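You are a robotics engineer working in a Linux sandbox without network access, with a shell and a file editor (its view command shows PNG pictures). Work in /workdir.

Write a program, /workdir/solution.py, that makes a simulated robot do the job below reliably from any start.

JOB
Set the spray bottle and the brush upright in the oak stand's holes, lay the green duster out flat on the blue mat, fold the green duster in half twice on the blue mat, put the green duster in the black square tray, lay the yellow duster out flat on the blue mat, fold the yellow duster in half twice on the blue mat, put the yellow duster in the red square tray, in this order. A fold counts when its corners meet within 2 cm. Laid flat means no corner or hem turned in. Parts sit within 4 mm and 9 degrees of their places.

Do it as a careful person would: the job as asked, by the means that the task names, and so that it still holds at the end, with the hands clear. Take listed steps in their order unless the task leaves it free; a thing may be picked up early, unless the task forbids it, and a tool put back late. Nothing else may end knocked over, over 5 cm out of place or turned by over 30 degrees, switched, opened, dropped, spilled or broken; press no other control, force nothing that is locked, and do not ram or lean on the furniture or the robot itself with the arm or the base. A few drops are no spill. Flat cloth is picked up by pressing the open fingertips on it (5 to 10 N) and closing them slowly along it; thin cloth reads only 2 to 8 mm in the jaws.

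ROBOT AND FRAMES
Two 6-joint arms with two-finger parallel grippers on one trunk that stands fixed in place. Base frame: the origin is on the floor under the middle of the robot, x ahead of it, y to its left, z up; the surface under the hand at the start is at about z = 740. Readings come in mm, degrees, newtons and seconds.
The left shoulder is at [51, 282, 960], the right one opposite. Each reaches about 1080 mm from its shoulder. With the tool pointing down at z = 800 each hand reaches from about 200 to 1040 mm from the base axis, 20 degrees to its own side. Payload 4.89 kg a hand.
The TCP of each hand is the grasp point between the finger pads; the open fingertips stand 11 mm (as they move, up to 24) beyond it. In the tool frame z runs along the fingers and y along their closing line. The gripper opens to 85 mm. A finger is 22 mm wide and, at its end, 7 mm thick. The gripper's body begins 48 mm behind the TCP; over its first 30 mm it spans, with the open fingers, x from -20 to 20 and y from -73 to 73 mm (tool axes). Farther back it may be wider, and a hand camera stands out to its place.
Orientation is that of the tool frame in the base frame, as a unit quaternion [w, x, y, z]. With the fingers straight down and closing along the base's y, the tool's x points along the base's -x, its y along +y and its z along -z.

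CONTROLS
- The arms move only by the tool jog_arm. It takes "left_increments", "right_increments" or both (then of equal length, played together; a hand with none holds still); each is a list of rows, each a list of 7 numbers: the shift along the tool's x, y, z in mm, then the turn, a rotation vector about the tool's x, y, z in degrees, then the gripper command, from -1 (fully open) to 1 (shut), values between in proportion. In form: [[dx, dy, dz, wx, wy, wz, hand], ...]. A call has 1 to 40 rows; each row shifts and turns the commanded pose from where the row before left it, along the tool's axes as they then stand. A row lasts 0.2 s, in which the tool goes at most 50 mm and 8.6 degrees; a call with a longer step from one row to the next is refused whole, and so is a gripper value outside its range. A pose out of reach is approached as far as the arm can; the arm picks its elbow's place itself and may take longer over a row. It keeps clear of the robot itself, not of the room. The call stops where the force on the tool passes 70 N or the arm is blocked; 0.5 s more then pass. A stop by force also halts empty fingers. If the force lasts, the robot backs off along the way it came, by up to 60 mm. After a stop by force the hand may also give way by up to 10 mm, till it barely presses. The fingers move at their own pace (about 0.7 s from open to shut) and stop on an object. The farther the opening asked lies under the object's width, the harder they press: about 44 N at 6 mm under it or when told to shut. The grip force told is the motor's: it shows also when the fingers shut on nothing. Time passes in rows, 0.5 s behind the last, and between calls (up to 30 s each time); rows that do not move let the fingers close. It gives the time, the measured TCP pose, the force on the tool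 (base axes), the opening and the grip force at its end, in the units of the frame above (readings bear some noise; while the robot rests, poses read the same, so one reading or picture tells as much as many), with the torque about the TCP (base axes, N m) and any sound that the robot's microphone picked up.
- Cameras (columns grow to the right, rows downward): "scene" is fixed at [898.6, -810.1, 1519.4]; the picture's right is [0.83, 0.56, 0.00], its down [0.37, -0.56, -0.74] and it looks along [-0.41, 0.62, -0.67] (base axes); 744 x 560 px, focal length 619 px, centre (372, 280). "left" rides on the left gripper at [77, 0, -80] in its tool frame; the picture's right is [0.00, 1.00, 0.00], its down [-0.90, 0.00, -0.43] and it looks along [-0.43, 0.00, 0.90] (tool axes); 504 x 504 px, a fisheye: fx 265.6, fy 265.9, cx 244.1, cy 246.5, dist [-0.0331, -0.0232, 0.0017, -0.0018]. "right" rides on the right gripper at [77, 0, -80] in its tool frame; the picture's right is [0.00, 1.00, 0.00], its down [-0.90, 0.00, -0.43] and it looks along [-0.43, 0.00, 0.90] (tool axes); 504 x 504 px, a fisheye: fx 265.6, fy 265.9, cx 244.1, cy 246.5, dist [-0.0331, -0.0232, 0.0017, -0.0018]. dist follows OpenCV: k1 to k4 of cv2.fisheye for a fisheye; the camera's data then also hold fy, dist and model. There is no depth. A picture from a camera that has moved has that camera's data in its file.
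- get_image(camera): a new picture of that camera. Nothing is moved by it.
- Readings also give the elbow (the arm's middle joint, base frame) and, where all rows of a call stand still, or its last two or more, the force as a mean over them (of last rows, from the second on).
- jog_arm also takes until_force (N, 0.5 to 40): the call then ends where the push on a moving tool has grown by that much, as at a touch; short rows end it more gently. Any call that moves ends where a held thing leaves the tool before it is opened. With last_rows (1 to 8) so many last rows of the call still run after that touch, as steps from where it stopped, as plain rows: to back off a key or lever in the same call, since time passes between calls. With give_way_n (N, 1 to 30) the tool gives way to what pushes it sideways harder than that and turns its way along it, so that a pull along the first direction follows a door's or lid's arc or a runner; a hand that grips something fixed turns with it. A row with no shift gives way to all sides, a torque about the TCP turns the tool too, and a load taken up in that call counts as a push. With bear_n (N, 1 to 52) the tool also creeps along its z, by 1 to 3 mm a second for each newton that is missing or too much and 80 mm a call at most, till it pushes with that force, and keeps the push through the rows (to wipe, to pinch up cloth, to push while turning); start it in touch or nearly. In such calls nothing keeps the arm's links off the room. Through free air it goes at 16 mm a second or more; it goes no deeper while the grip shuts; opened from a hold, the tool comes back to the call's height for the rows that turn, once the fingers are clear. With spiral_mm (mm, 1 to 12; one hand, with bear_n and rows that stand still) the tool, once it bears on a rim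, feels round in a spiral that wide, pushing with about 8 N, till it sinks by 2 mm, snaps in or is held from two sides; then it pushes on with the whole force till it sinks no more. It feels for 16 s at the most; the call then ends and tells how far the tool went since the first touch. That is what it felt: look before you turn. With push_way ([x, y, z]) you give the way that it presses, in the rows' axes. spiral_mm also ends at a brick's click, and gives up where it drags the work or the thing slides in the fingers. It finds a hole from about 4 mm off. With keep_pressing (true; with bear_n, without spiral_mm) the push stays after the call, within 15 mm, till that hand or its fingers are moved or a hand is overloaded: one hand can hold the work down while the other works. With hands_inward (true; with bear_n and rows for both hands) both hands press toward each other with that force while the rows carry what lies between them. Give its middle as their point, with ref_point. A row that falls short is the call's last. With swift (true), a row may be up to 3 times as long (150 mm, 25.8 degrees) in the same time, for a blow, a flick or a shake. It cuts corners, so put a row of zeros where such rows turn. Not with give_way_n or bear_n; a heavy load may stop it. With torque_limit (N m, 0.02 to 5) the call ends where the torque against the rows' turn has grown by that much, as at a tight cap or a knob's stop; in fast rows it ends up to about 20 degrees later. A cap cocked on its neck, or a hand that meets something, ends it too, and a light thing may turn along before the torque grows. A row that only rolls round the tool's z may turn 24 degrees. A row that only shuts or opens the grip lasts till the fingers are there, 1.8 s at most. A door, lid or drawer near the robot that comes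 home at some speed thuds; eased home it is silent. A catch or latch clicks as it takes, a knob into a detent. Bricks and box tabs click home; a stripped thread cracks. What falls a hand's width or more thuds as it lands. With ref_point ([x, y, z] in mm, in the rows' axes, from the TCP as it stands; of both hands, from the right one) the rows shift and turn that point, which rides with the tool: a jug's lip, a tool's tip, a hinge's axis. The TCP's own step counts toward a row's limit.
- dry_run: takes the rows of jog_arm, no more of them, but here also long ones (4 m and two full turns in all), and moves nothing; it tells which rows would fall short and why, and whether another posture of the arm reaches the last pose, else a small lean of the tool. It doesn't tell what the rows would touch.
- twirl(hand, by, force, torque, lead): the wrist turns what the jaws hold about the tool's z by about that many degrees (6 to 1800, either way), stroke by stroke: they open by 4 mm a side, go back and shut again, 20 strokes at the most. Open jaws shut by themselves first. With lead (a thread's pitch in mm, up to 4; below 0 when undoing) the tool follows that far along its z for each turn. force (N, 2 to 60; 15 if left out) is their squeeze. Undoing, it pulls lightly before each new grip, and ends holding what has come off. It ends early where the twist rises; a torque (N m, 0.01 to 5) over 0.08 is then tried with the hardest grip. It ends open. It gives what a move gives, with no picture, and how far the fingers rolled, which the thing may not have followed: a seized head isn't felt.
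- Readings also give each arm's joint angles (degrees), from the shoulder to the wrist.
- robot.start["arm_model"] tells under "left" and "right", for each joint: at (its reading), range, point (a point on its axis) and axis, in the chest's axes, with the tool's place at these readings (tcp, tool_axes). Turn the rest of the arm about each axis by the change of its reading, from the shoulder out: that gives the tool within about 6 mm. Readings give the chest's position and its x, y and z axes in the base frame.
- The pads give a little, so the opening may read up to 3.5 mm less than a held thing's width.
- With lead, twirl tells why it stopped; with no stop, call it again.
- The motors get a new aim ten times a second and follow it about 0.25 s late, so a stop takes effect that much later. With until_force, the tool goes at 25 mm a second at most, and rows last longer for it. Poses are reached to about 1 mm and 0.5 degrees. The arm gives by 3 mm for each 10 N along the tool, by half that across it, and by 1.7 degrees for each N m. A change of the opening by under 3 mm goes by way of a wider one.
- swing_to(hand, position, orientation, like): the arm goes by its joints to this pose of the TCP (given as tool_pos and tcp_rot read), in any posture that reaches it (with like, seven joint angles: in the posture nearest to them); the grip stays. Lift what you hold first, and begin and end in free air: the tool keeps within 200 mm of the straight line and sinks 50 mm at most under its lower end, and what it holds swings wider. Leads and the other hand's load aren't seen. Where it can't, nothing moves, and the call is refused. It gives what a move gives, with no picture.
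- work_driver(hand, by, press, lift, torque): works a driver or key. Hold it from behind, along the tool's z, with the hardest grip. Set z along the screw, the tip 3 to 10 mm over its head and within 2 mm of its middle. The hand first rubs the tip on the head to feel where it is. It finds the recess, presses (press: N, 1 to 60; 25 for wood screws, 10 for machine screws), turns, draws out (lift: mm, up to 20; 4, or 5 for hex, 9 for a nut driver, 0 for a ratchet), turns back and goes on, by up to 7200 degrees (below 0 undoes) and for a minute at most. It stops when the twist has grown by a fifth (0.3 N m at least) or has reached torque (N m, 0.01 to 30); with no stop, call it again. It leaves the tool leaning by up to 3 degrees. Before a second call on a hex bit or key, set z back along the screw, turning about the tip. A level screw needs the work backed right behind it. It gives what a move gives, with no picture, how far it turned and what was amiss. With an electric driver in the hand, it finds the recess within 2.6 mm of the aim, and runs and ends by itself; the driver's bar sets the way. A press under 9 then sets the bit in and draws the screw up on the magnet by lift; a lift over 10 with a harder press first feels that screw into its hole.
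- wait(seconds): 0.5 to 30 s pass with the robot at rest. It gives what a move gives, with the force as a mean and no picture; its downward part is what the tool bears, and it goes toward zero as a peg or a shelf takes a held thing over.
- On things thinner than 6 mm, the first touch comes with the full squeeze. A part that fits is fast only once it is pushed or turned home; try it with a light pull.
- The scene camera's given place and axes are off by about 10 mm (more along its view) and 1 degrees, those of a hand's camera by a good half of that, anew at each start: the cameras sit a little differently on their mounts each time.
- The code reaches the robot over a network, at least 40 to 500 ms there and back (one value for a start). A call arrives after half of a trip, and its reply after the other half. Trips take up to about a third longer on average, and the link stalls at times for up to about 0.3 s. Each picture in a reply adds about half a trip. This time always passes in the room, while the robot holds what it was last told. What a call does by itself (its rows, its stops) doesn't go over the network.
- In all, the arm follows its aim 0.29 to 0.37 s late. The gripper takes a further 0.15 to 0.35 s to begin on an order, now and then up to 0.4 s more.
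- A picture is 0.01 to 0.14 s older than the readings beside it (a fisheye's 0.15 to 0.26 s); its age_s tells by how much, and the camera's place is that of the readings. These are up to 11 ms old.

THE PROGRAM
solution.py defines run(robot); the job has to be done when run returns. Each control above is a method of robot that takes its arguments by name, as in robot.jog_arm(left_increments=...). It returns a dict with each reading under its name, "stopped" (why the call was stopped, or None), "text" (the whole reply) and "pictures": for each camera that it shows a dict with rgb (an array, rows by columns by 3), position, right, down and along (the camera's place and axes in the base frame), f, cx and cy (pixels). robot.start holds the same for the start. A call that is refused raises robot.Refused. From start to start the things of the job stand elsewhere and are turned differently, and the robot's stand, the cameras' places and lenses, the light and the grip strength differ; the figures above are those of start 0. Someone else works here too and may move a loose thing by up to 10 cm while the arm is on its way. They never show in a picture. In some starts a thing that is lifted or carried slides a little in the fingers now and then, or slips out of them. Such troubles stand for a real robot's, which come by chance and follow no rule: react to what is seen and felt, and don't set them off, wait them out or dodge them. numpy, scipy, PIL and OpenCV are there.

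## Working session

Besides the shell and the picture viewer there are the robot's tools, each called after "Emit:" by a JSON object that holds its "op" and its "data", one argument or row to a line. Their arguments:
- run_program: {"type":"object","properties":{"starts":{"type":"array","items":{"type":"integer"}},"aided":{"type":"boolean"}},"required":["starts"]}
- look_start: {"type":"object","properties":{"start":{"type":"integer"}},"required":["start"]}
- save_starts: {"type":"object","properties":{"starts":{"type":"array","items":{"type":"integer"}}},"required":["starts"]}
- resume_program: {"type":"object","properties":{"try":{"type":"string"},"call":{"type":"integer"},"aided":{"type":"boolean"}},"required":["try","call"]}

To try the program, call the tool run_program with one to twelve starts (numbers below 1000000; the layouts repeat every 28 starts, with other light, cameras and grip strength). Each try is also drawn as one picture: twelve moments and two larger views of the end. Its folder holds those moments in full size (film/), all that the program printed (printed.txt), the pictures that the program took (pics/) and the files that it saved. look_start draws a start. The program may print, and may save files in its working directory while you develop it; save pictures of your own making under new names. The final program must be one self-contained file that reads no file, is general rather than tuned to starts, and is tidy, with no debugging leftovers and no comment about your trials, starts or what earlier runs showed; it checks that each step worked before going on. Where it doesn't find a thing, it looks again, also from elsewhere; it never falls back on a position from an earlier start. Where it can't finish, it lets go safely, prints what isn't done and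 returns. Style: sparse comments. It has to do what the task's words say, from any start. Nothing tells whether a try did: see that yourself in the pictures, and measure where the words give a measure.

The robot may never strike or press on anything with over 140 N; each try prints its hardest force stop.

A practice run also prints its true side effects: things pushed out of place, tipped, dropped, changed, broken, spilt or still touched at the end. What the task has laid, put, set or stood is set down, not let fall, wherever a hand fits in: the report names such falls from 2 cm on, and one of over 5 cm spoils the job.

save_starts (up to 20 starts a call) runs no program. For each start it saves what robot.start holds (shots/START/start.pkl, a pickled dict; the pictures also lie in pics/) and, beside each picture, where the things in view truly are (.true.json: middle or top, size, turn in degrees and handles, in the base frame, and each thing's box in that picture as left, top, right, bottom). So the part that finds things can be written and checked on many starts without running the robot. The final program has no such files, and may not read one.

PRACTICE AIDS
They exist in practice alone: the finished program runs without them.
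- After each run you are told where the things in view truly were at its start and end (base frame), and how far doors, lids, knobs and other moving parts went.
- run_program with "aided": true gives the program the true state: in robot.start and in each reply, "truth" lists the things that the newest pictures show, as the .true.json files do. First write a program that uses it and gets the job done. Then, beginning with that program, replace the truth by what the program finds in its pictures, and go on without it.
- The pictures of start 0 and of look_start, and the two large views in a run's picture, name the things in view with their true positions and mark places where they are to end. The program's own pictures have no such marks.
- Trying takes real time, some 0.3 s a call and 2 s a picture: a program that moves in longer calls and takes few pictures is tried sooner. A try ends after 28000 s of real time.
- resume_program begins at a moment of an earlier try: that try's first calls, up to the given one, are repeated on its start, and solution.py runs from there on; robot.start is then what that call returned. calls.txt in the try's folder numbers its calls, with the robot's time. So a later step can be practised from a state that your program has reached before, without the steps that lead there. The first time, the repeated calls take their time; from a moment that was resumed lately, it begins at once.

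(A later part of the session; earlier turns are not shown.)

```bash
cd /workdir/dev && cat p5_cloth.py p6_run.py
```

```text
# ------------------------------------------------------------------ dusters

OVERHANG = 36.0
VIEWS = {1: (750, 240), 2: (758, 195, "right")}  # by folds: the cloth's level, the lens over it, the hand


def jaws(hand, along):
    """Fingers down and closing along that line, the camera on the hand's outer or near side."""
    liked = -45 * SIDE[hand]
    return down(liked + wrap(heading(along) - 90 - liked, 180))


def reaching(hand, t, R, width=None, rows=1):
    """A waypoint for the fingertips, leaning outward where the arm is too short."""
    for a in range(0, 46, 2):
        Q = lean(R, unit(t[:2] - BASE[hand][:2]), a)
        if posture(hand, by_tips(t, Q), Q)[0] < STRETCH:
            break
    return way(by_tips(t, Q), Q, width, rows)


def slanted(t, yaw, tilt, width, rows=1):
    """A waypoint for the right hand slanting along a heading, its lower fingertip at t; the slant yields to the arm's limits."""
    options = []
    for change in sorted(range(-20, 13, 2), key=abs):
        R = lean(down(yaw + 90), toward(yaw), tilt + change)
        across, gap = R[:, 1] * np.sign(R[2, 1]), max(width, 8)
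        p = t + across * gap / 2 - R[:, 2] * tip(gap)
        stretch, wrist = posture("right", p, R)
        options.append((max(stretch - STRETCH, CRAMPED - dist(wrist[:2], BASE["right"][:2]), 0), way(p, R, width, rows)))
    return min(options, key=lambda o: o[0])[1]


class Duster:
    """Lays out, folds and stows one duster."""

    def __init__(self, arms, bench, colour):
        self.arms, self.bench, self.colour, self.tray = arms, bench, colour, TRAYS[colour]
        self.place = bench.mat + [0, 330]
        self.taken = {}
        self.doubted = np.zeros(2)
        self.chance = np.random.default_rng(0)

    def leaning(self, hand, R, tips):
        """The least lean about the closing line that gets the fingertips to those places, and what is still amiss."""
        def strain(p, Q):
            stretch, wrist = posture(hand, p, Q)
            wall = self.bench.mat[1] + WALL
            return max(stretch - STRETCH - 6, wrist[1] + 90 - wall, (p + Q @ LENS)[1] + 55 - wall, 0.0)

        options = [lean(R, unit(R[:2, 0]), a) for a in sorted(range(-35, 36, 5), key=abs)]
        strains = [max(strain(by_tips(t, Q), Q) for t in tips) for Q in options]
        return options[int(np.argmin(strains))], min(strains)

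    def tips(self, hand):
        p, R = self.arms.pose(hand)
        return p - by_tips(np.zeros(3), R)

    def see(self, z=745.0, height=265.0, hand=None):
        arms, mat = self.arms, self.bench.mat
        tries = [(None, 0), (None, 0), (None, 70), (None, 140), (mat + [0, 250], 170), (None, 70), (mat - [0, 300], 170), (None, 70)]
        for where, extra in tries:
            x, y = self.place if where is None else where
            y = min(y, mat[1] + WALL - 230)
            eye = hand or ("left" if y > mat[1] - 180 else "right")
            for pitch in range(0, 41, 4):
                lens = at([x - (height + extra) * np.tan(np.radians(pitch + 7)), y], z + height + extra)
                R = lean(down(), toward(0), pitch)
                if posture(eye, lens - R @ LENS, R)[0] < STRETCH:
                    break
            arms.park(*set(HANDS) - {eye})
            arms.rise([eye], 860)
            sheet = find_sheet(arms.look_from(eye, lens, 0, pitch, 85), self.colour, [x, y], 420, z)
            if sheet:
                centred, self.place = dist(sheet.middle, self.place) < 70, sheet.middle
                if sheet.whole and (centred or extra) and where is None:
                    return sheet
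        raise Unfinished(f"the {self.colour} duster was not found")

    def was_moved(self, sheet, view, p, z):
        """A close view may differ by the cloth's height alone, so each place is doubted only once."""
        if dist(sheet.middle, self.doubted) < 6 or not sheet.has_left(view, self.colour, p, z):
            return False
        log('MOVED')  #D
        self.doubted = sheet.middle
        return True

    def scoop(self, sheet, edges, width=P['w'], depth=P['d'], z=746.0, tilt=0.0, force=7, least=2.0):
        """Pinches up hems, each given by a point and the way into the cloth. The inner finger stays put."""
        arms, high, low = self.arms, {}, {}
        arms.park(*set(HANDS) - set(edges))
        for h, (p, d) in edges.items():
            c = p + d * (depth - width / 2)
            R, _ = self.leaning(h, lean(jaws(h, d), d, tilt), [at(c, z + 45), at(c, z), at(p + d * depth, z)])
            over = by_tips(at(c, z + 60), R, width)
            high[h] = [way(at((over + arms.aim[h][0]) / 2, max(arms.aim[h][0][2] - 30, over[2] + 30)), R, width),
                       way(over), way(rows=2)]
            low[h] = by_tips(at(c, z + 12), R, width)
        arms.move(high)
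        for h, (p, d) in edges.items():
            view = arms.look(h)
            if self.was_moved(sheet, view, p - d * 15, z):
                return False
            close = find_sheet(view, self.colour, p, 110, z)
            shift = np.clip((close.hem(p, d)[0] - sheet.hem(p, d)[0]) @ d, -5, 5) if close else 0
            log('HEM', h, round(shift, 1))  #D
            low[h] += at(d * shift, 0)
        arms.move({h: [way(p, rows=4), way()] for h, p in low.items()})
        arms.settle(low)
        arms.move({h: [way(rows=8)] for h in edges}, bear_n=force)
        arms.move({h: [way(arms.aim[h][0] + at(d * (width / 2 - 2), 0), width=0, rows=6), way(rows=3)]
                   for h, (_, d) in edges.items()}, bear_n=force)
        self.taken = {h: (self.tips(h), arms.aim[h][1], -d) for h, (_, d) in edges.items()}
        log('PINCH', [arms.width(h) for h in edges])  #D
        if min(arms.width(h) for h in edges) < least:
            self.release({h: -d for h, (_, d) in edges.items()})
            return False
        return True

    def release(self, ways, gap=14.0, lift=70.0):
        """Opens by one finger only, the one that lies in the given direction, then lifts clear."""
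        plans = {}
        for h, d in ways.items():
            t, R, width = self.tips(h) + at(d * gap / 2, 0), self.arms.aim[h][1], self.arms.width(h) + gap
            plans[h] = [reaching(h, t + at(d * on, up), R, width, rows) for on, up, rows in ((0, 0, 4), (6, 25, 3), (6, lift, 3))]
            plans[h].append(way(plans[h][-1][0] + UP * 30, width=85, rows=4))
        self.arms.move(plans)
        self.taken = {}

    def recover(self):
        """After a stopped move, whichever hand still has the duster lays it down."""
        arms = self.arms
        holding = [h for h in HANDS if arms.aim[h][2] + 1 < arms.width(h) < 30 and arms.aim[h][2] < 9][:1]
        for h in set(HANDS) - set(holding):
            arms.go(h, width=max(arms.width(h), 30), rows=3)
            arms.park(h)
        for h in holding:
            if h in self.taken:
                (t, R, outward), now = self.taken[h], self.tips(h)
                top = at((t + now) / 2, max(now[2], t[2] + min(dist(t, now) / 2, 100)))
                arms.move({h: [reaching(h, top, R), reaching(h, t + UP * 8, R)]}, step=20)
                self.release({h: outward})
            else:
                self.trail(h)

    # laying out

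    def can_pinch(self, p):
        """Tells whether the fingers find level ground and room there."""
        bench = self.bench
        rims = [abs(d) if colour == self.tray else d for colour, d in bench.off_trays(p).items()]
        return p[0] > bench.front + 24 and min(rims + [60]) > 32 and (not bench.stand or dist(p, bench.stand[0]) > 120)

    def ends(self, sheet, right, left, inward):
        along = unit(left - right)
        return {"left": sheet.hem(left - along * 22, inward), "right": sheet.hem(right + along * 22, inward)}

    def out_of_reach(self, edges):
        return max(self.leaning(h, jaws(h, d), [at(p, 790), at(p + d * 26, 746)])[1] for h, (p, d) in edges.items()) > 0

    def long_side(self, sheet):
        """Two pinches on a straight side of the outline, best one between two square corners."""
        corners, found = sheet.polygon(), []
        steps = np.roll(corners, -1, 0) - corners
        skew = [abs(wrap(heading(b) - heading(a) - 90)) for a, b in zip(np.roll(steps, 1, 0), steps)]
        for i, (p, step) in enumerate(zip(corners, steps)):
            length, along = np.linalg.norm(step), unit(step)
            if length < 185 or abs(along[1]) < 0.72:
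                continue
            for slide in {0, max(length - 260, 0)}:
                right, left = sorted((p + along * slide, p + along * min(slide + 260, length)), key=lambda q: q[1])
                edges = self.ends(sheet, right, left, perp(along))
                if all(self.can_pinch(q + d * 8) for q, d in edges.values()) and not self.out_of_reach(edges):
                    flaw = abs(length - 255) / 2 + skew[i] + skew[(i + 1) % len(skew)] + self.chance.normal(0, 20)
                    found.append((flaw, edges))
        return min(found, key=lambda f: f[0])[1] if found else None

    def draw_near(self, sheet):
        """The left hand draws the duster by its near hem to where both hands reach it."""
        mat, (right, left) = self.bench.mat, sheet.near
        hem, inward = (right + left) / 2, -perp(unit(left - right))
        if not self.scoop(sheet, {"left": sheet.hem(hem, inward)}):
            return
        start, R, _ = self.taken.pop("left")
        goal = np.array([mat[0] - 165, hem[1] - min(0.3 * (hem[0] - mat[0] + 190), max(hem[1] - mat[1] - 290, 0))])
        marks = [start + at(-inward * 20, 15), at(goal + [25, 0], 765), at(goal, 753)]
        self.place = goal + [110, 0]
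        self.arms.move({"left": [way(by_tips(t, Q), Q) for t, Q in zip(marks, (R, down(-90), down(-90)))]}, step=20)
        self.release({"left": toward(180)})

    def spread(self, sheet, edges, farther=0.0):
        """Lifts the duster by two corners till it hangs, and lays it away from the robot onto the mat."""
        arms, mat = self.arms, self.bench.mat
        if not self.scoop(sheet, edges):
            return
        t, R = ({h: self.taken[h][i] for h in HANDS} for i in (0, 1))
        half, edge = dist(t["left"], t["right"]) / 2 - 1, mat[0] - self.bench.half[0]
        hem = np.array([np.clip(600, edge + 14, edge + 45), mat[1] + np.clip(max(680 - mat[0], 0) / 2 - mat[1] / 4, -18, 20)])
        sway = unit(hem - (t["left"] + t["right"])[:2] / 2)[1]

        def over_mat(h, dx, z):
            return reaching(h, at(hem + [dx + farther * (dx + 75) / 300, SIDE[h] * half], z), down(-90 * SIDE[h]))

        arms.move({h: [way(by_tips(t[h] + [2, -SIDE[h], 40], R[h]), rows=4)] for h in HANDS})
        self.taken, self.place = {}, hem + [125 + farther / 2, 0]
        arms.move({h: [way(by_tips(t[h] + [30, sway * dy - SIDE[h], dz], R[h])) for dy, dz in ((60, 150), (140, 250))]
                   + [over_mat(h, -75, 990), way(rows=4)] for h in HANDS}, step=25)
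        arms.move({h: [over_mat(h, dx, z) for dx, z in ((-55, 964), (10, 941), (125, 848), (193, 780), (224, 754))]
                   + [way(rows=2)] for h in HANDS}, step=15)
        self.release({h: toward(0) for h in HANDS})

    def trail(self, hand):
        """Lets the duster hang from one hand and trails it slantwise across the mat."""
        arms, d = self.arms, toward(56 * SIDE[hand])
        start = self.bench.mat + [70 - self.bench.half[0], -140 * SIDE[hand]]
        R, t = jaws(hand, d), self.tips(hand)
        self.taken, self.place = {}, start + d * 180
        arms.move({hand: [reaching(hand, at(t, max(t[2], 900)), arms.aim[hand][1]), reaching(hand, at((t[:2] + start) / 2, 1080), R),
                          reaching(hand, at(start - d * 40, 1110), R), way(rows=5)]}, step=30)
        marks = ((-30, 1070), (40, 1020), (200, 870), (300, 780), (335, 756))
        arms.move({hand: [reaching(hand, at(start + d * s, z), R) for s, z in marks] + [way(rows=2)]}, step=20)
        self.release({hand: d})

    def shake_out(self, sheet):
        """Takes the duster up by one of its points, or else by its middle."""
        spots = [(dist(p, sheet.centre), p, sheet.inward(p)) for p in sheet.polygon()]
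        spots += [(-100, (p + sheet.centre * k) / (1 + k), unit(sheet.centre - p)) for p in sheet.rim[::40] for k in (0, 1, 9)]
        spots = [(worth + self.chance.normal(0, 30), p, d) for worth, p, d in spots if self.can_pinch(p + d * 10)]
        if not spots:
            raise Unfinished(f"the {self.colour} duster lies where it cannot be pinched")
        _, p, d = max(spots, key=lambda s: s[0])
        hand = min(HANDS, key=lambda h: posture(h, at(p, 770), down())[0])
        if self.scoop(sheet, {hand: (p, d)}, 40, 30, 750, force=8):
            self.trail(hand)

    def is_flat(self, sheet):
        return sheet.sides.min() > 246 and sheet.dent < 12.5 and sheet.blunt < 25 and sheet.area > 63500

    def is_taut(self, sheet):
        return sheet.sides[::2].mean() > 252.8 and abs(sheet.yaw) < 4 and -10 < sheet.shear < 2

    def is_placed(self, sheet):
        offsets = sheet.corners - self.bench.mat
        return (box_distance(offsets, *self.bench.half).max() < -3 and abs(sheet.yaw) < 10
                and sheet.corners[:, 0].max() < max(925, self.bench.mat[0] + 80))

    def lay_flat(self):
        spreads, widest = 0, 0
        for _ in range(P.get("tries", 30)):
            sheet = self.see()
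            note("sheet", self.colour, sheet)  #D
            flat = self.is_flat(sheet)
            if flat and self.is_placed(sheet) and (self.is_taut(sheet) or spreads > 2):
                return sheet
            spreads, widest = (0 if sheet.area > widest + 4000 else spreads + 1), max(widest, sheet.area)
            right, left = sheet.near
            edges = self.ends(sheet, right, left, -perp(unit(left - right)))
            usual = (232 < dist(right, left) < 275 and sheet.area > 41000 and abs(unit(left - right)[1]) > 0.72
                     and all(self.can_pinch(p + d * 8) for p, d in edges.values()))
            edges = edges if usual else self.long_side(sheet)
            try:
                if not edges or spreads > (7 if flat else 3 if usual else 1):
                    spreads, widest = 0, 0
                    self.shake_out(sheet)
                elif self.out_of_reach(edges):
                    self.draw_near(sheet)
                else:
                    self.spread(sheet, edges, 0 if usual else 80)
            except Blocked as e:
                log('BLOCKED', e)  #D
                self.recover()
        raise Unfinished(f"the {self.colour} duster does not lie flat")

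    # folding

    def crease(self, hand, corner, onward, outward):
        """How far the lower hem has slid beside a hand that holds the upper one, and the crease's distance from it."""
        chart = Chart(self.arms.look(hand), corner - onward * 60, 130, 746)
        rim = np.vstack([np.zeros((0, 2))] + chart.shapes(tidy(chart.mask(self.colour), 2, 4)))
        ahead, inside = (rim - corner) @ onward, (corner - rim) @ outward
        hem, back = ahead[(inside < 22) & (abs(ahead) < 40)], ahead[(abs(inside - 20) < 8) & (ahead < -85)]
        if not (len(hem) and len(back)):
            return 0.0, np.inf
        return np.percentile(hem, 95), np.percentile(hem, 95) - np.median(back[back < back.min() + 7])

    def carry_over(self, folds, onward, height, span, gain, tol, tilt, rise, shorten, least):
        """Carries the pinched hems over, anew till the crease is in the middle; each hand has an end, a corner and a side."""
        arms = self.arms

        def reached(h, t, R):
            for a in range(0, 46, 2):
                Q = lean(R, unit(t[:2] - BASE[h][:2]), a)
                if posture(h, by_tips(t, Q), Q)[0] < STRETCH + 4:
                    break
            return by_tips(t, Q), Q

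        def arc(h, angles):
            start, R, _ = self.taken[h]
            end = folds[h][0] + at(onward * (slid[h] - shorten * extra - SIDE[h] * twist) - perp(onward) * twist, 0)
            start = start + at(onward * slid[h], 0)
            return [way(*reached(h, start + (end - start) * (1 - np.cos(a)) / 2 + UP * (height - extra) * np.sin(a),
                                 R @ turn(rotvec(R.T @ jaws(h, onward)) * min(1, a / 2)))) for a in np.radians(angles)]

        slid, extra, twist, first = dict.fromkeys(folds, 0.0), 0.0, 0.0, 12
        for attempt in range(5):
            arms.move({h: arc(h, np.arange(first, 181, 12)) + [way(rows=2)] for h in folds})
            slides, lengths = zip(*[self.crease(h, corner, onward, outward) for h, (_, corner, outward) in folds.items()])
            miss, slant = span - np.mean(lengths), lengths[-1] - lengths[0]
            log('CREASE', f'e{extra:.1f}t{twist:.0f}', np.round(slides).astype(int), np.round(span - np.array(lengths), 1))  #D
            lost = not (abs(miss) < 13 and abs(slant) < 18)
            lost = lost or P.get('loop')  #D
            miss = max(miss, least - extra)
            if not lost and abs(miss) < tol + attempt * 0.7 and abs(slant - 2) < P['slant'] + attempt * 0.7:
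                break
            if lost or attempt == 4:
                arms.move({h: arc(h, np.arange(168, 0, -12)) + arc(h, [4]) for h in folds})
                self.release({h: -onward for h in folds})
                return
            arms.move({h: arc(h, np.arange(168, 59, -12)) for h in folds})
            slid, extra, first = dict(zip(folds, slides)), extra + miss * gain / (1 + attempt / 2), 60
            twist += P['twist'] * (slant - np.clip(slant, -3, 7))
        plans, gap = {}, P['gap']
        for h in folds:
            end = self.tips(h) + UP * rise
            for a in np.arange(tilt, -1, -2.0):
                R = lean(jaws(h, onward), -onward, a)
                if posture(h, by_tips(end, R), R)[0] < STRETCH + 4:
                    break
            t = end + at(onward * gap / 2, gap * np.sin(np.radians(a)) / 2 + 3)
            plans[h] = [way(*reached(h, end, R), rows=4)] + [way(*reached(h, t + at(onward * on, up), R), arms.width(h) + gap, rows)
                                                             for on, up, rows in ((0, 0, 5), (15, 25, 3), (15, 70, 2))] + [way(width=70, rows=3)]
        arms.move(plans)
        if len(folds) == 2: both(arms, 'out2')  #D
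        self.taken = {}

    def fold_first(self, sheet):
        c = sheet.corners
        far, near = unit(c[2] - c[1]), unit(c[3] - c[0])
        edges = {"left": sheet.hem(c[2] - far * P['in1'], perp(far)), "right": sheet.hem(c[1] + far * P['in1'], perp(far))}
        if not self.scoop(sheet, edges, P['w1'], P['d1']):
            return
        half = dist(self.tips("left"), self.tips("right")) / 2
        middle = (c[0] + c[3]) / 2 - near * (P['bias'][self.colour] + min(0, 1 - sheet.shear))
        short = {h: P['short1'] + SIDE[h] * P['skew1'] + (self.tips(h)[:2] - c[1]) @ perp(far) for h in HANDS}
        folds = {h: (at(middle + near * SIDE[h] * half - perp(near) * short[h], 762), corner, near * SIDE[h])
                 for h, corner in zip(HANDS, (c[3], c[0]))}
        self.carry_over(folds, perp(near), P['arc1'], P['span1'], P['gain1'], P['tol1'], P['tilt1'], P['rise1'], P['k1'], -5)
        self.place = (c[0] + c[3]) / 2 - perp(near) * 62

    def fold_second(self, sheet):
        c = sheet.corners
        along = unit(c[1] - c[2])
        edges = {"left": sheet.hem(c[3] + perp(along) * P['in2'], along)}
        if not self.scoop(sheet, edges, P['w2'], P['d2'], 750, P['t2'], P['f2'], P['least2']):
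            return
        t = self.tips("left")[:2]
        end = t + along * (2 * (sheet.centre - t) @ along - P['short2']) - perp(along) * P['pull2']
        self.carry_over({"left": (at(end, P['z2']), c[0], -perp(along))}, along, P['arc2'], P['span2'][self.colour], P['gain2'], P['tol2'], P['tilt2'], P['rise2'], P['k2'], P['low2'])
        self.place = sheet.centre + along * 62

    # stowing

    def find_tray(self):
        bench = self.bench
        bench.trays[self.tray] = None
        for _ in bench.survey():
            if bench.trays[self.tray]:
                near = bench.trays[self.tray][0]
                view = self.arms.look_from("right", at(near - [25, 0], 1000))
                bench.trays[self.tray] = find_tray(view, self.tray, near, 220, bench.front)
            if bench.trays[self.tray]:
                return
        raise Unfinished(f"the {self.tray} tray was not found")

    def push_out(self, sheet, by):
        """Pushes the packet from behind, toward the table's front edge."""
        arms, R, y = self.arms, down(), sheet.centre[1]
        start, end = sheet.rim[:, 0].max() + 22, sheet.corners[1:3, 0].mean() + 11 - by

        def fingers(x, z):
            return way(by_tips(at([x, y], z), R, 80), R, 80)

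        arms.move({"right": [fingers(start, 860), fingers(start, 815), way(rows=2)]})
        if self.was_moved(sheet, arms.look("right"), sheet.corners[1], 758):
            return
        arms.move({"right": [fingers(start, 772), way(rows=2)]})
        if not arms.move({"right": [fingers(start, MAT + 4)]}, step=5, until_force=5):
            arms.move({"right": [fingers(start, MAT + 4), fingers(end, MAT + 4), fingers(end + 12, MAT + 8)]}, step=8)
            self.place = sheet.centre - [by, 0]

    def clamp(self, held):
        """Grips all four corners from above and below, where they stand out over the table's edge."""
        arms = self.arms

        def path(*marks):
            return {"right": [slanted(at(held + toward(P['cyaw']) * d, z), P['cyaw'], 40, width, rows) for d, z, width, rows in marks]}

        arms.move(path((-54, 850, 85, 1), (-54, 716, 85, 5), (-3, 718, 85, 5), (-1, 738, 45, 4), (0, 744, 14, 5), (0, 744, 0, 5)))
        log('PINCH', [arms.width("right")])  #D
        if arms.width("right") > 6:
            return True
        arms.move(path((-3, 730, 60, 4), (-54, 716, 85, 4)))
        return False

    def stow(self, sheet):
        """Takes the packet by its corners at the table's edge and trails it into the tray along its diagonal."""
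        arms, front, tray = self.arms, self.bench.front, self.bench.trays[self.tray]
        depth, back = sheet.sides[::2].mean(), sheet.corners[1:3, 0].mean()
        if back - depth > front - OVERHANG + 7:
            return self.push_out(sheet, back - depth - front + OVERHANG + 3)
        held = np.array([front - P['off'], sheet.corners[0][1] + P['from_end']])
        if not self.clamp(held):
            return
        if P.get('film'): arms.look('right'); log('LAY')  #D
        middle = local(np.array([back - depth / 2, sheet.centre[1]]), held, 45)
        plan = [slanted(at(held + toward(45) * d, z), P['cyaw'], 40, 0) for d, z in ((6, 775), (35, 825), (80, 875), (110, 930))]
        for last in (False, False, True):
            yaw = tray[1] - 45
            inward = toward(yaw)
            goal = tray[0] - inward * (middle[0] + P['back3']) - perp(inward) * middle[1]
            path = [slanted(at(goal + inward * d, z), yaw + P['cyaw'] - 45, tilt, 0) for d, z, tilt in P['lay3']]
            arms.move({"right": plan + path[:1] + [way(rows=2)]}, step=15)
            seen, plan = find_tray(arms.look("right"), self.tray, tray[0], 260, front, self.colour), []
            log('TRAY', tray, seen)  #D
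            if P.get('film'): log('LAY'); arms.robot.get_image(camera='scene')  #D
            if last or not seen or not 8 < dist(seen[0], tray[0]) < 125:
                break
            tray = seen
        self.place, self.bench.trays[self.tray] = tray[0], tray
        for w in path[1:] if P.get('film') else []: arms.move({"right": [w, way(rows=1)]}, step=15); arms.look('right'); log('LAY')  #D
        arms.move({"right": path[1 + 5 * P.get('film', 0):] + [way(rows=2)]}, step=15)
        marks = ((0, 752, 35, 4), (-20, 765, 35, 4), (-30, 802, 35, 3), (-30, 862, 85, 4))
        arms.move({"right": [slanted(at(goal + inward * d, z), yaw + P['cyaw'] - 45, 35, width, rows) for d, z, width, rows in marks]})
        if P.get('oblique'): above(arms, tray[0] - inward * 88, self.colour[0] + ' tray', yaw - 35, 1)  #D

    # the whole course

    def is_folded(self, sheet, folds):
        """A layer whose corner misses by much makes the outline that much longer."""
        ends, edges = sheet.sides[::2], sheet.sides[1::2]
        if folds == 1:
            return 110 < ends.min() and ends.max() < 140 and edges.min() > 242 and 31000 < sheet.area < 35500 and abs(sheet.yaw) < 30
        offset = sheet.centre - self.bench.mat
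        return 105 < sheet.sides.min() and sheet.sides.max() < 150 and 15000 < sheet.area < 19800 and -150 < offset[1] and abs(sheet.yaw) < 25

    def is_stowed(self, sheet):
        tray = self.bench.trays.get(self.tray)
        return tray and box_distance(local(sheet.rim, *tray), 85, 85).max() < 6 and 15000 < sheet.area < 22000

    def finish(self):
        """Looks after every step, and goes on from the state that the duster is really in."""
        folds, sheet = 0, None
        for _ in range(20):
            try:
                if folds == 0:
                    self.fold_first(self.lay_flat())
                elif folds == 1:
                    self.fold_second(sheet)
                else:
                    self.stow(sheet)
            except Blocked as e:
                log('BLOCKED', e)  #D
                self.recover()
            was = folds  #D
            if folds == 1:
                self.find_tray()
            for folds in {0: (1, 0), 1: (2, 1, 0), 2: (2, 0)}[folds]:
                if folds:
                    sheet = self.see(*VIEWS[folds])
                    note('stow' if self.is_stowed(sheet) else 'pushed' if was == 2 else f'fold{folds}', self.colour, sheet)  #D
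                    if folds == 2 and P.get('oblique') and (was == 1 and self.is_folded(sheet, 2)): above(self.arms, sheet.corners[0], self.colour[0] + (' tray' if was == 2 else ' mat'), sheet.yaw, 1)  #D
                    if folds == 2 and self.is_stowed(sheet):
                        return
                    if self.is_folded(sheet, folds):
                        break
        raise Unfinished(f"the {self.colour} duster did not get folded and stowed")
# ----------------------------------------------------------------- the job

def withdraw(arms):
    """Sets down whatever a hand still holds, and takes both hands clear."""
    for hand in HANDS:
        try:
            if arms.aim[hand][2] + 1.5 < arms.width(hand):
                arms.go(hand, at(arms.aim[hand][0], TABLE + 26), step=5, until_force=4)
                arms.go(hand, width=min(arms.width(hand) + 20, 85), rows=4)
            arms.park(hand)
        except (Blocked, arms.robot.Refused) as trouble:
            print(f"The {hand} hand could not be taken clear: {trouble}")


def run(robot):
    robot = Spy(robot); setup(robot)  #D
    arms = Arms(robot)
    to_do = [f"set the {name} in the stand" for name in ITEMS]
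    to_do += [f"lay out and fold the {colour} duster and put it in the {tray} tray" for colour, tray in TRAYS.items()]
    try:
        bench = Bench(arms)
        seating = Seating(arms, bench)
        for name in ITEMS:
            if P.get('skip'): break  #D
            seating.seat(name)
            to_do.pop(0)
        for colour in TRAYS:
            if P.get('items'): break  #D
            Duster(arms, bench, colour).finish()
            to_do.pop(0)
    except (Unfinished, Blocked, robot.Refused) as trouble:
        log('FAIL', trouble)  #D
        print(f"Stopped: {trouble}. Not done: {'; '.join(to_do)}.")
    withdraw(arms)
```

```bash
cd /workdir/dev && cat dbg.py m_t.py m_all.py ly.py ly2.py o3.py lw.py; ls ../runs/051_start0
```

```text
# ---- development hooks
import pickle, json, sys
np.set_printoptions(precision=1, suppress=True, linewidth=200)
LOG = []; TRUTH = {}
def log(*a):
    LOG.append(' '.join(str(x) for x in a)); open('log.txt', 'a').write(LOG[-1] + '\n')
class Spy:
    def __init__(s, r): s.r = r; s.start = r.start; s.Refused = r.Refused; s.n = 0; s.note(r.start)
    def note(s, r):
        tr = r.get('truth')
        if tr:
            for t in (tr['things'] if isinstance(tr, dict) else tr): TRUTH[t['name']] = t
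    def where(s):
        f = sys._getframe(2); o = []
        while f and len(o) < 4 and f.f_code.co_name != 'run':
            if f.f_code.co_name not in ('move', 'moved', 'go', 'look', 'looked', '<genexpr>'): o.append(f'{f.f_code.co_name}:{f.f_lineno}')
            f = f.f_back
        return '<'.join(o)
    def jog_arm(s, **k):
        s.n += 1; r = s.r.jog_arm(**k); o = {a: b for a, b in k.items() if 'increments' not in a}
        log(f'#{s.n} t={r["t"]}', s.where(), o or '', *[f'| {h[0]} {r[h+"_tool_pos"]} F{r[h+"_ft_force"]} w{r[h+"_grip_width"]}' for h in HANDS if h + '_increments' in k], (r['stopped'] or '')[:90],
            ' ~ ' + r['text'][:300].replace('\n', ' / ') if 'spiral_mm' in k else '', *['SOUND ' + l for l in r['text'].split('\n') if 'sound' in l.lower() or 'heard' in l.lower()])
        return r
    def wait(s, **k):
        s.n += 1; return s.r.wait(**k)
    def get_image(s, camera):
        s.n += 1; r = s.r.get_image(camera=camera); s.note(r); log(f"#{s.n} PIC", camera, s.where()); return r
_look = Arms.look
def looked(self, hand):
    v = _look(self, hand)
    pic = {k: x for k, x in v.pic.items() if k != 'rgb'}
    pickle.dump(dict(pic=pic, mount=self.mount[hand], tint=self.tint[hand], pose=self.pose(hand), w=self.width(hand), truth=dict(TRUTH), hand=hand, where=self.robot.where()), open(f'v{self.robot.n:03d}.pkl', 'wb'))
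    return v
Arms.look = looked
def tr(n):
    t = TRUTH.get(n)
    return t and {k: t[k] for k in ('centre', 'top', 'yaw', 'tilt', 'foot_top_z', 'corners', 'top_z') if k in t}

_move = Arms.move
def moved(self, plans, step=48.0, **o):
    last = {}
    for h, ws in plans.items():
        p = self.aim[h][0]
        for w in ws: p = p if w[0] is None else np.asarray(w[0], float)
        last[h] = p
    r = _move(self, plans, step, **o)
    if not o: open('err.txt', 'a').write(''.join(f'{self.robot.n} {h[0]} {self.pose(h)[0] - last[h]} {rotvec(self.pose(h)[1] @ self.aim[h][1].T)}\n' for h in plans))
    return r
Arms.move = moved

def note(tag, colour, s=None):
    t = TRUTH.get(colour + ' duster', {})
    log('NOTE', tag, colour, *([] if s is None else ['c', s.corners.round().astype(int).tolist(), 'sides', s.sides, 'size', s.size, 'area', int(s.area), 'dent %.1f blunt %.0f shear %.0f' % (s.dent, s.blunt, s.shear)]), t.get('top_z'))
def peek(arms, hand, xy, yaw, tag, z=755, back=105, high=95):
    """oblique close-up of xy, the camera looking along yaw"""
    lens = at(xy - toward(yaw) * back, z + high + 45)
    arms.rise([hand], 870)
    v = arms.look_from(hand, lens, yaw, 0, 85); log('PEEK', tag, arms.robot.n, xy, yaw)

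KEYS = {0: [498, 258, 1070], 1: [687, 356, 1018], 2: [520, 210, 1025], 3: [602, 321, 1046], 4: [530, 182, 1063], 5: [543, 139, 1068], 6: [684, 311, 1006], 7: [608, 314, 1041], 8: [527, 190, 1035], 9: [531, 179, 1083], 10: [614, 211, 1086], 11: [610, 207, 1018], 12: [613, 237, 1084], 13: [536, 166, 1078], 14: [526, 193, 1077], 15: [588, 254, 1006], 16: [703, 371, 1052], 17: [550, 238, 1028], 18: [520, 210, 1075], 19: [596, 175, 993], 20: [572, 211, 1006], 21: [650, 272, 1075], 22: [574, 274, 1075], 23: [536, 163, 996], 24: [504, 246, 1064], 25: [625, 281, 1020], 26: [582, 212, 1088], 27: [654, 349, 1090]}
def which(robot): return min(KEYS, key=lambda i: dist(KEYS[i], robot.start['left_tool_pos']))
def both(arms, tag):
    for h in HANDS: arms.look(h); log('SHOT', tag, h)

SHOTS = []
def shot(arms, hands, tag):
    if SHOTS:
        for h in hands: arms.look(h); log('SHOT', tag, h, arms.width(h))

def above(arms, xy, tag, yaw=0, obl=1):
    arms.rise(['right'], 870); arms.look_from('right', at(xy, 900), 0, 0, 85)
    log('TOP', tag, json.dumps([np.round(xy).tolist()]))
    if 'mat' in tag:
        arms.look_from('right', at(xy + [-75, 8], 850), 0, 55, 85); arms.look_from('right', at(xy + [-75, 8], 781), 0, 55, 85); log('LOW', tag, json.dumps([np.round(xy).tolist()]))
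        arms.go('right', arms.aim['right'][0] + UP * 80)
    elif obl and P.get('oblique') == 1:
      for a in (35,):
        d = toward(yaw + a)
        arms.look_from('right', at(xy - d * 105, 868), yaw + a, 10, 85); log('OBL', tag, json.dumps([np.round(xy).tolist()]))

DROPS = {}
def trouble(seating, hold, poses):
    """practice: let the item go on purpose at a given distance from its hole, or tipped over the table"""
    name = [n for n in ITEMS if ITEMS[n] is hold.item][0]
    if not DROPS.get(name): return False
    kind, val = DROPS[name].pop(0); arms = seating.arms
    if kind == 'off':
        p, R = poses[-1]; k = max(i for i, q in enumerate(poses) if dist(q[0][:2], p[:2]) > val or i == 0)
        seating.carry(hold, poses[:k + 1] + [poses[-1]])
        side = toward(seating.stand[1] + 90); side = side * np.sign(side @ (poses[k][0] - p)[:2] + 1e-6)
        arms.move({'right': [way(p + at(side * val, 0), R, rows=3), way(rows=2)]})
    else:
        p, R = poses[0]; arms.move({'right': [way(p, R, rows=3), way(p - UP * 12, lean(R, toward(val), 24), rows=3), way(rows=2)]})
    try: arms.move({'right': [way(width=85), way(rows=3)]})
    except Blocked as e: log('x', e)
    arms.rise(['right'], 905); log('DROPPED', name, kind, val)
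    return True

def setup(robot):
    k = which(robot); P.update(items=1)
    plan = {0: ('spray bottle', 'off', 36), 1: ('brush', 'off', 34), 3: ('brush', 'tip', 200), 4: ('spray bottle', 'off', 18), 
            6: ('spray bottle', 'off', 40), 7: ('brush', 'off', 37)}.get(k)
    if plan: DROPS[plan[0]] = [plan[1:]]

def setup(robot): P.update(oblique=1)
from sheets import *
ims=[]
for s,c in ((0,(628,-370)),(6,(830,-388)),(1,(742,-368)),(3,(784,-385)),(7,(685,-456)),(4,(586,-542))):
    d=f'/workdir/runs/051_start{s}'; L=open(d+'/log.txt').read(); L=L[L.index('DROPPED'):].split('\n')
    ns=[int(l.split()[0][1:]) for l in L if ' PIC ' in l]; vs=[load(d,n) for n in ns]
    best=min(vs,key=lambda v:dist(v.pos,at(c,980)))
    for v in (vs[0],best):
        ch=Chart(v,c,100,755,200/300); ims.append(Image.fromarray(np.uint8((ch.rgb*0.85).clip(0,1)*255)[:300,:300]))
tile(ims[::2]+ims[1::2],6)
from sheets import *
for s,name,c in ((0,'spray bottle',(628,-370)),(6,'spray bottle',(830,-388)),(1,'brush',(742,-368)),(3,'brush',(784,-385)),(7,'brush',(685,-456))):
    d=f'/workdir/runs/051_start{s}'; L=open(d+'/log.txt').read(); L=L[L.index('DROPPED'):].split('\n'); print('==',s,c)
    for l in [l for l in L if ' PIC ' in l][1:11:2]+[l for l in L if ' PIC ' in l][-2:]:
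        v=load(d,int(l.split()[0][1:])); find_lying.log=[]; r=find_lying(v,ITEMS[name],c,380 if 'survey' in l else 130)
        print(v.pos.round(), [(m.round().tolist(),int(y)) for m,y in r], [x[1] for x in find_lying.log])
from sheets import *
import json
exec(open('obl.py').read().split('for d in')[0].split('import json')[1])
K=int(sys.argv[2]) if len(sys.argv)>2 else 12; S=160; ims=[]
for d in sorted(glob.glob('/workdir/runs/' + sys.argv[1]),key=lambda d:int(d.split('start')[1])):
    if not os.path.exists(d+'/log.txt'): continue
    row=[]; c1=None; keep={}
    def add(im,t):
        im=Image.fromarray(im); D=ImageDraw.Draw(im)
        for i in range(0,S,25): D.line((i,S-4,i,S),fill='black'); D.line((0,i,4,i),fill='black')
        D.text((6,2),d.split('start')[1]+' '+t,fill=(255,0,255)); keep[col+t]=im
    top=lambda v,c,z,r=32: boost(Chart(v,c,r,z,2*r/S).rgb[:S,:S]).transpose(1,0,2)[::-1,::-1].copy()
    for n,l in entries(d,'NOTE sheet|NOTE stow|SHOT out2|TOP|OBL|LOW'):
        if l.startswith('NOTE'):
            c1=np.array(eval(re.search(r' c (\[\[.*?\]\])', l).group(1))); col=l.split()[2][0]
            continue
        v=load(d,n)
        if l.startswith('SHOT'):
            h=v.meta['hand']; add(top(v,c1[3 if h=='left' else 0]+[10,-8*SIDE[h]],748),'f1 '+h); continue
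        c=np.array(json.loads(l[l.index('[['):]))[0]
        if l[0]=='T': add(top(v,c+([10,10] if 'mat' in l else [10,-8]),756),l[4:l.index('[[')])
        elif l[0]=='L':
            m=np.linspace(-32,32,S); g=v.sample(at(c+[0,8],756)+m[None,:,None]*[0,-1,0]+m[:,None,None]*[0,0,-1]); add(np.uint8((g/np.percentile(g,97)).clip(0,1)**0.7*255),'low')
        else:
            o=at(c+(0 if 'tray' in l else 6),755 if 'tray' in l else 752); z=unit(o-v.pos); x=unit(np.cross(z,UP)); y=np.cross(z,x); m=np.linspace(-32,32,S)
            add(boost(v.sample(o+m[None,:,None]*x+m[:,None,None]*y)),'o'+l[6])
    row=list(keep.values())
    ims+=row+[Image.new('RGB',(S,S))]*(-len(row)%K)
tile(ims,K)
from sheets import *
import json
exec(open('obl.py').read().split('for d in')[0].split('import json')[1])
S=240; ims={'g':[],'y':[]}
for pat in sys.argv[1:]:
  for d in sorted(glob.glob('/workdir/runs/' + pat),key=lambda d:int(d.split('start')[1])):
    L=open(d+'/log.txt').read().split('\n'); miss=[]; m=None
    for l in L:
        if l.startswith('CREASE'): m=l
        if l.startswith('LOW'): miss.append(m)
    tops=[(n,l) for n,l in entries(d,'TOP|LOW') if 'mat' in l]
    for k in range(len(tops)//2):
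        (n0,l0),(n,l)=tops[2*k:2*k+2]
        v=load(d,n); c=np.array(json.loads(l[l.index('[['):]))[0]
        m=np.linspace(-30,30,S); g=v.sample(at(c+[0,8],756)+m[None,:,None]*[0,-1,0]+m[40:200,None,None]*[0,0,-1]); a=np.uint8((g/np.percentile(g,97)).clip(0,1)**0.7*255)
        b=boost(Chart(load(d,n0),c+[10,8],30,760,60/S).rgb[:S,:S]).transpose(1,0,2)[::-1,::-1][80:220]
        im=Image.fromarray(np.vstack([a,b])); D=ImageDraw.Draw(im)
        for i in range(0,S,20): D.line((i,156,i,164),fill='black')
        D.text((4,2),d.split('/')[-1]+' '+miss[k][7:],fill=(255,0,0)); ims[l[4]].append(im)
A=ims['g']+ims['y']; K=8 if len(A)>24 else 6
W=Image.new('RGB',(S*K,300*(-(-len(A)//K))))
for i,im in enumerate(A): W.paste(im,(i%K*S,i//K*300))
W.save('/workdir/v/m.png')
calls.txt
err.txt
film
film.png
log.txt
pics
printed.txt
solution.py
v003.pkl
v005.pkl
v007.pkl
v009.pkl
v012.pkl
v014.pkl
v016.pkl
v018.pkl
v020.pkl
v022.pkl
v024.pkl
v031.pkl
v033.pkl
v035.pkl
v037.pkl
v039.pkl
v041.pkl
v043.pkl
v045.pkl
v047.pkl
v054.pkl
v056.pkl
v058.pkl
v060.pkl
v062.pkl
v064.pkl
v066.pkl
v068.pkl
v072.pkl
v074.pkl
v076.pkl
v078.pkl
v080.pkl
```

```bash
cd /workdir/dev && cat sheets.py | head -50; python3 ly.py; python3 ly2.py
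```

```text
import sys, glob, pickle, os, re
from PIL import Image, ImageDraw
exec(open('/workdir/dev/p1_base.py').read() + open('/workdir/dev/p2_vision.py').read())
def load(d, n):
    m = pickle.load(open(f'{d}/v{n:03d}.pkl', 'rb'))
    fs = sorted(f for f in glob.glob(d + '/pics/*.png') if not os.path.basename(f).startswith('000'))
    ns = [int(l.split()[0][1:]) for l in open(d + '/log.txt') if ' PIC ' in l]
    rgb = np.array(Image.open(fs[ns.index(n)]).convert('RGB'))
    v = View(dict(m['pic'], rgb=rgb), m['mount'], m['tint']); v.hide(*m['pose'], min(m['w'], 85)); v.meta = m
    return v
def entries(d, pat):
    last = None
    for l in open(d + '/log.txt'):
        if ' PIC ' in l: last = int(l.split()[0][1:])
        if re.match(pat, l): yield last, l
def tile(ims, cols, out='m'):
    S = ims[0].size; M = Image.new('RGB', (S[0] * cols, S[1] * ((len(ims) + cols - 1) // cols)))
    for i, im in enumerate(ims): M.paste(im, (S[0] * (i % cols), S[1] * (i // cols)))
    M.save(f'/workdir/v/{out}.png')
if __name__ == '__main__':
    # sheets.py runs pattern reach z cols [size]
    ims = []; reach, z, cols = map(int, sys.argv[3:6]); S = int(sys.argv[6]) if len(sys.argv) > 6 else 310
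    for d in sorted(glob.glob('/workdir/runs/' + sys.argv[1])):
        for n, l in entries(d, sys.argv[2]):
            v = load(d, n)
            if l.startswith('PEEK'):
                xy = np.array([float(x) for x in re.findall(r'\[(.*?)\]', l)[0].split()]); u = v.pixel(at(xy, 755)).astype(int)
                im = Image.fromarray(np.uint8(np.clip(v.rgb * 330, 0, 255))).crop((u[0] - reach, u[1] - reach, u[0] + reach, u[1] + reach)).resize((S, S), Image.LANCZOS)
            else:
                c = np.array(eval(re.search(r' c (\[\[.*?\]\])', l).group(1))).mean(0)
                ch = Chart(v, c, reach, z, 2 * reach / S); im = Image.fromarray(np.uint8(np.clip(ch.rgb * 300, 0, 255))[:S, :S].transpose(1, 0, 2)[::-1, ::-1].copy())
            ImageDraw.Draw(im).text((3, 3), f'{d.split("_")[-1]} #{n} ' + ' '.join(l.split()[1:3]), fill=(255, 0, 255)); ims.append(im)
    tile(ims, cols)
== 0 (628, -370)
[ 631. -419.  995.] [([639.0, -276.0], 78)] [0.7]
[ 640. -439. 1103.] [] [0.65]
[ 440. -518. 1083.] [([634.0, -276.0], 82)] [0.97]
[ 578. -472.  991.] [([639.0, -274.0], 80)] [0.86]
[ 630. -420.  995.] [([639.0, -276.0], 78)] [0.72]
[ 564. -329.  996.] [] [0.36]
[ 635. -328.  993.] [] [0.59]
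== 6 (830, -388)
[ 814. -422.  996.] [([831.0, -388.0], 252)] [1.0]
[ 686. -432. 1106.] [([835.0, -390.0], 250)] [0.88]
[ 483. -511. 1086.] [] []
[ 748. -469.  998.] [([837.0, -384.0], 252)] [1.0]
[ 815. -423.  997.] [([832.0, -389.0], 252)] [1.0]
[ 788. -344.  994.] [([831.0, -396.0], 250)] [0.95]
[ 857. -344.  997.] [([828.0, -396.0], 252)] [0.98]
== 1 (742, -368)
[ 832. -453.  987.] [([738.0, -368.0], 354)] [0.92, 0.53]
[ 826. -383. 1096.] [([739.0, -366.0], 356)] [0.97, 0.59]
[ 631. -462. 1076.] [([741.0, -368.0], 352)] [0.92]
[ 673. -381.  981.] [([741.0, -367.0], 354)] [0.96]
[ 834. -451.  987.] [([738.0, -368.0], 354)] [0.92, 0.53]
[ 641. -361.  987.] [([741.0, -367.0], 356)] [0.88]
[ 710. -361.  986.] [([741.0, -366.0], 356), ([846.0, -397.0], 212)] [0.99, 0.75]
== 3 (784, -385)
[ 742. -400.  995.] [([789.0, -383.0], 190)] [0.93, 0.46]
[ 739. -455.  996.] [([790.0, -383.0], 192)] [0.71, 0.45]
[ 730. -523.  993.] [([791.0, -384.0], 194)] [0.76]
[ 657. -389. 1137.] [([789.0, -383.0], 190)] [0.91, 0.46]
[ 813. -381.  995.] [([787.0, -383.0], 190)] [0.98]
[ 740. -380.  996.] [([789.0, -382.0], 190)] [0.86]
[ 813. -381.  995.] [([787.0, -383.0], 190)] [0.98]
== 7 (685, -456)
[ 670. -342.  978.] [([691.0, -456.0], 150)] [0.89, 0.43]
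[ 784. -441. 1089.] [([688.0, -454.0], 152)] [0.99]
[ 705. -466.  974.] [([687.0, -455.0], 154)] [0.98]
[ 671. -342.  980.] [([690.0, -456.0], 150)] [0.9, 0.41]
[ 643. -472.  979.] [([689.0, -457.0], 154)] [0.86]
[ 643. -472.  979.] [([689.0, -457.0], 154)] [0.86]
[ 713. -472.  980.] [([687.0, -456.0], 154)] [0.97]
```

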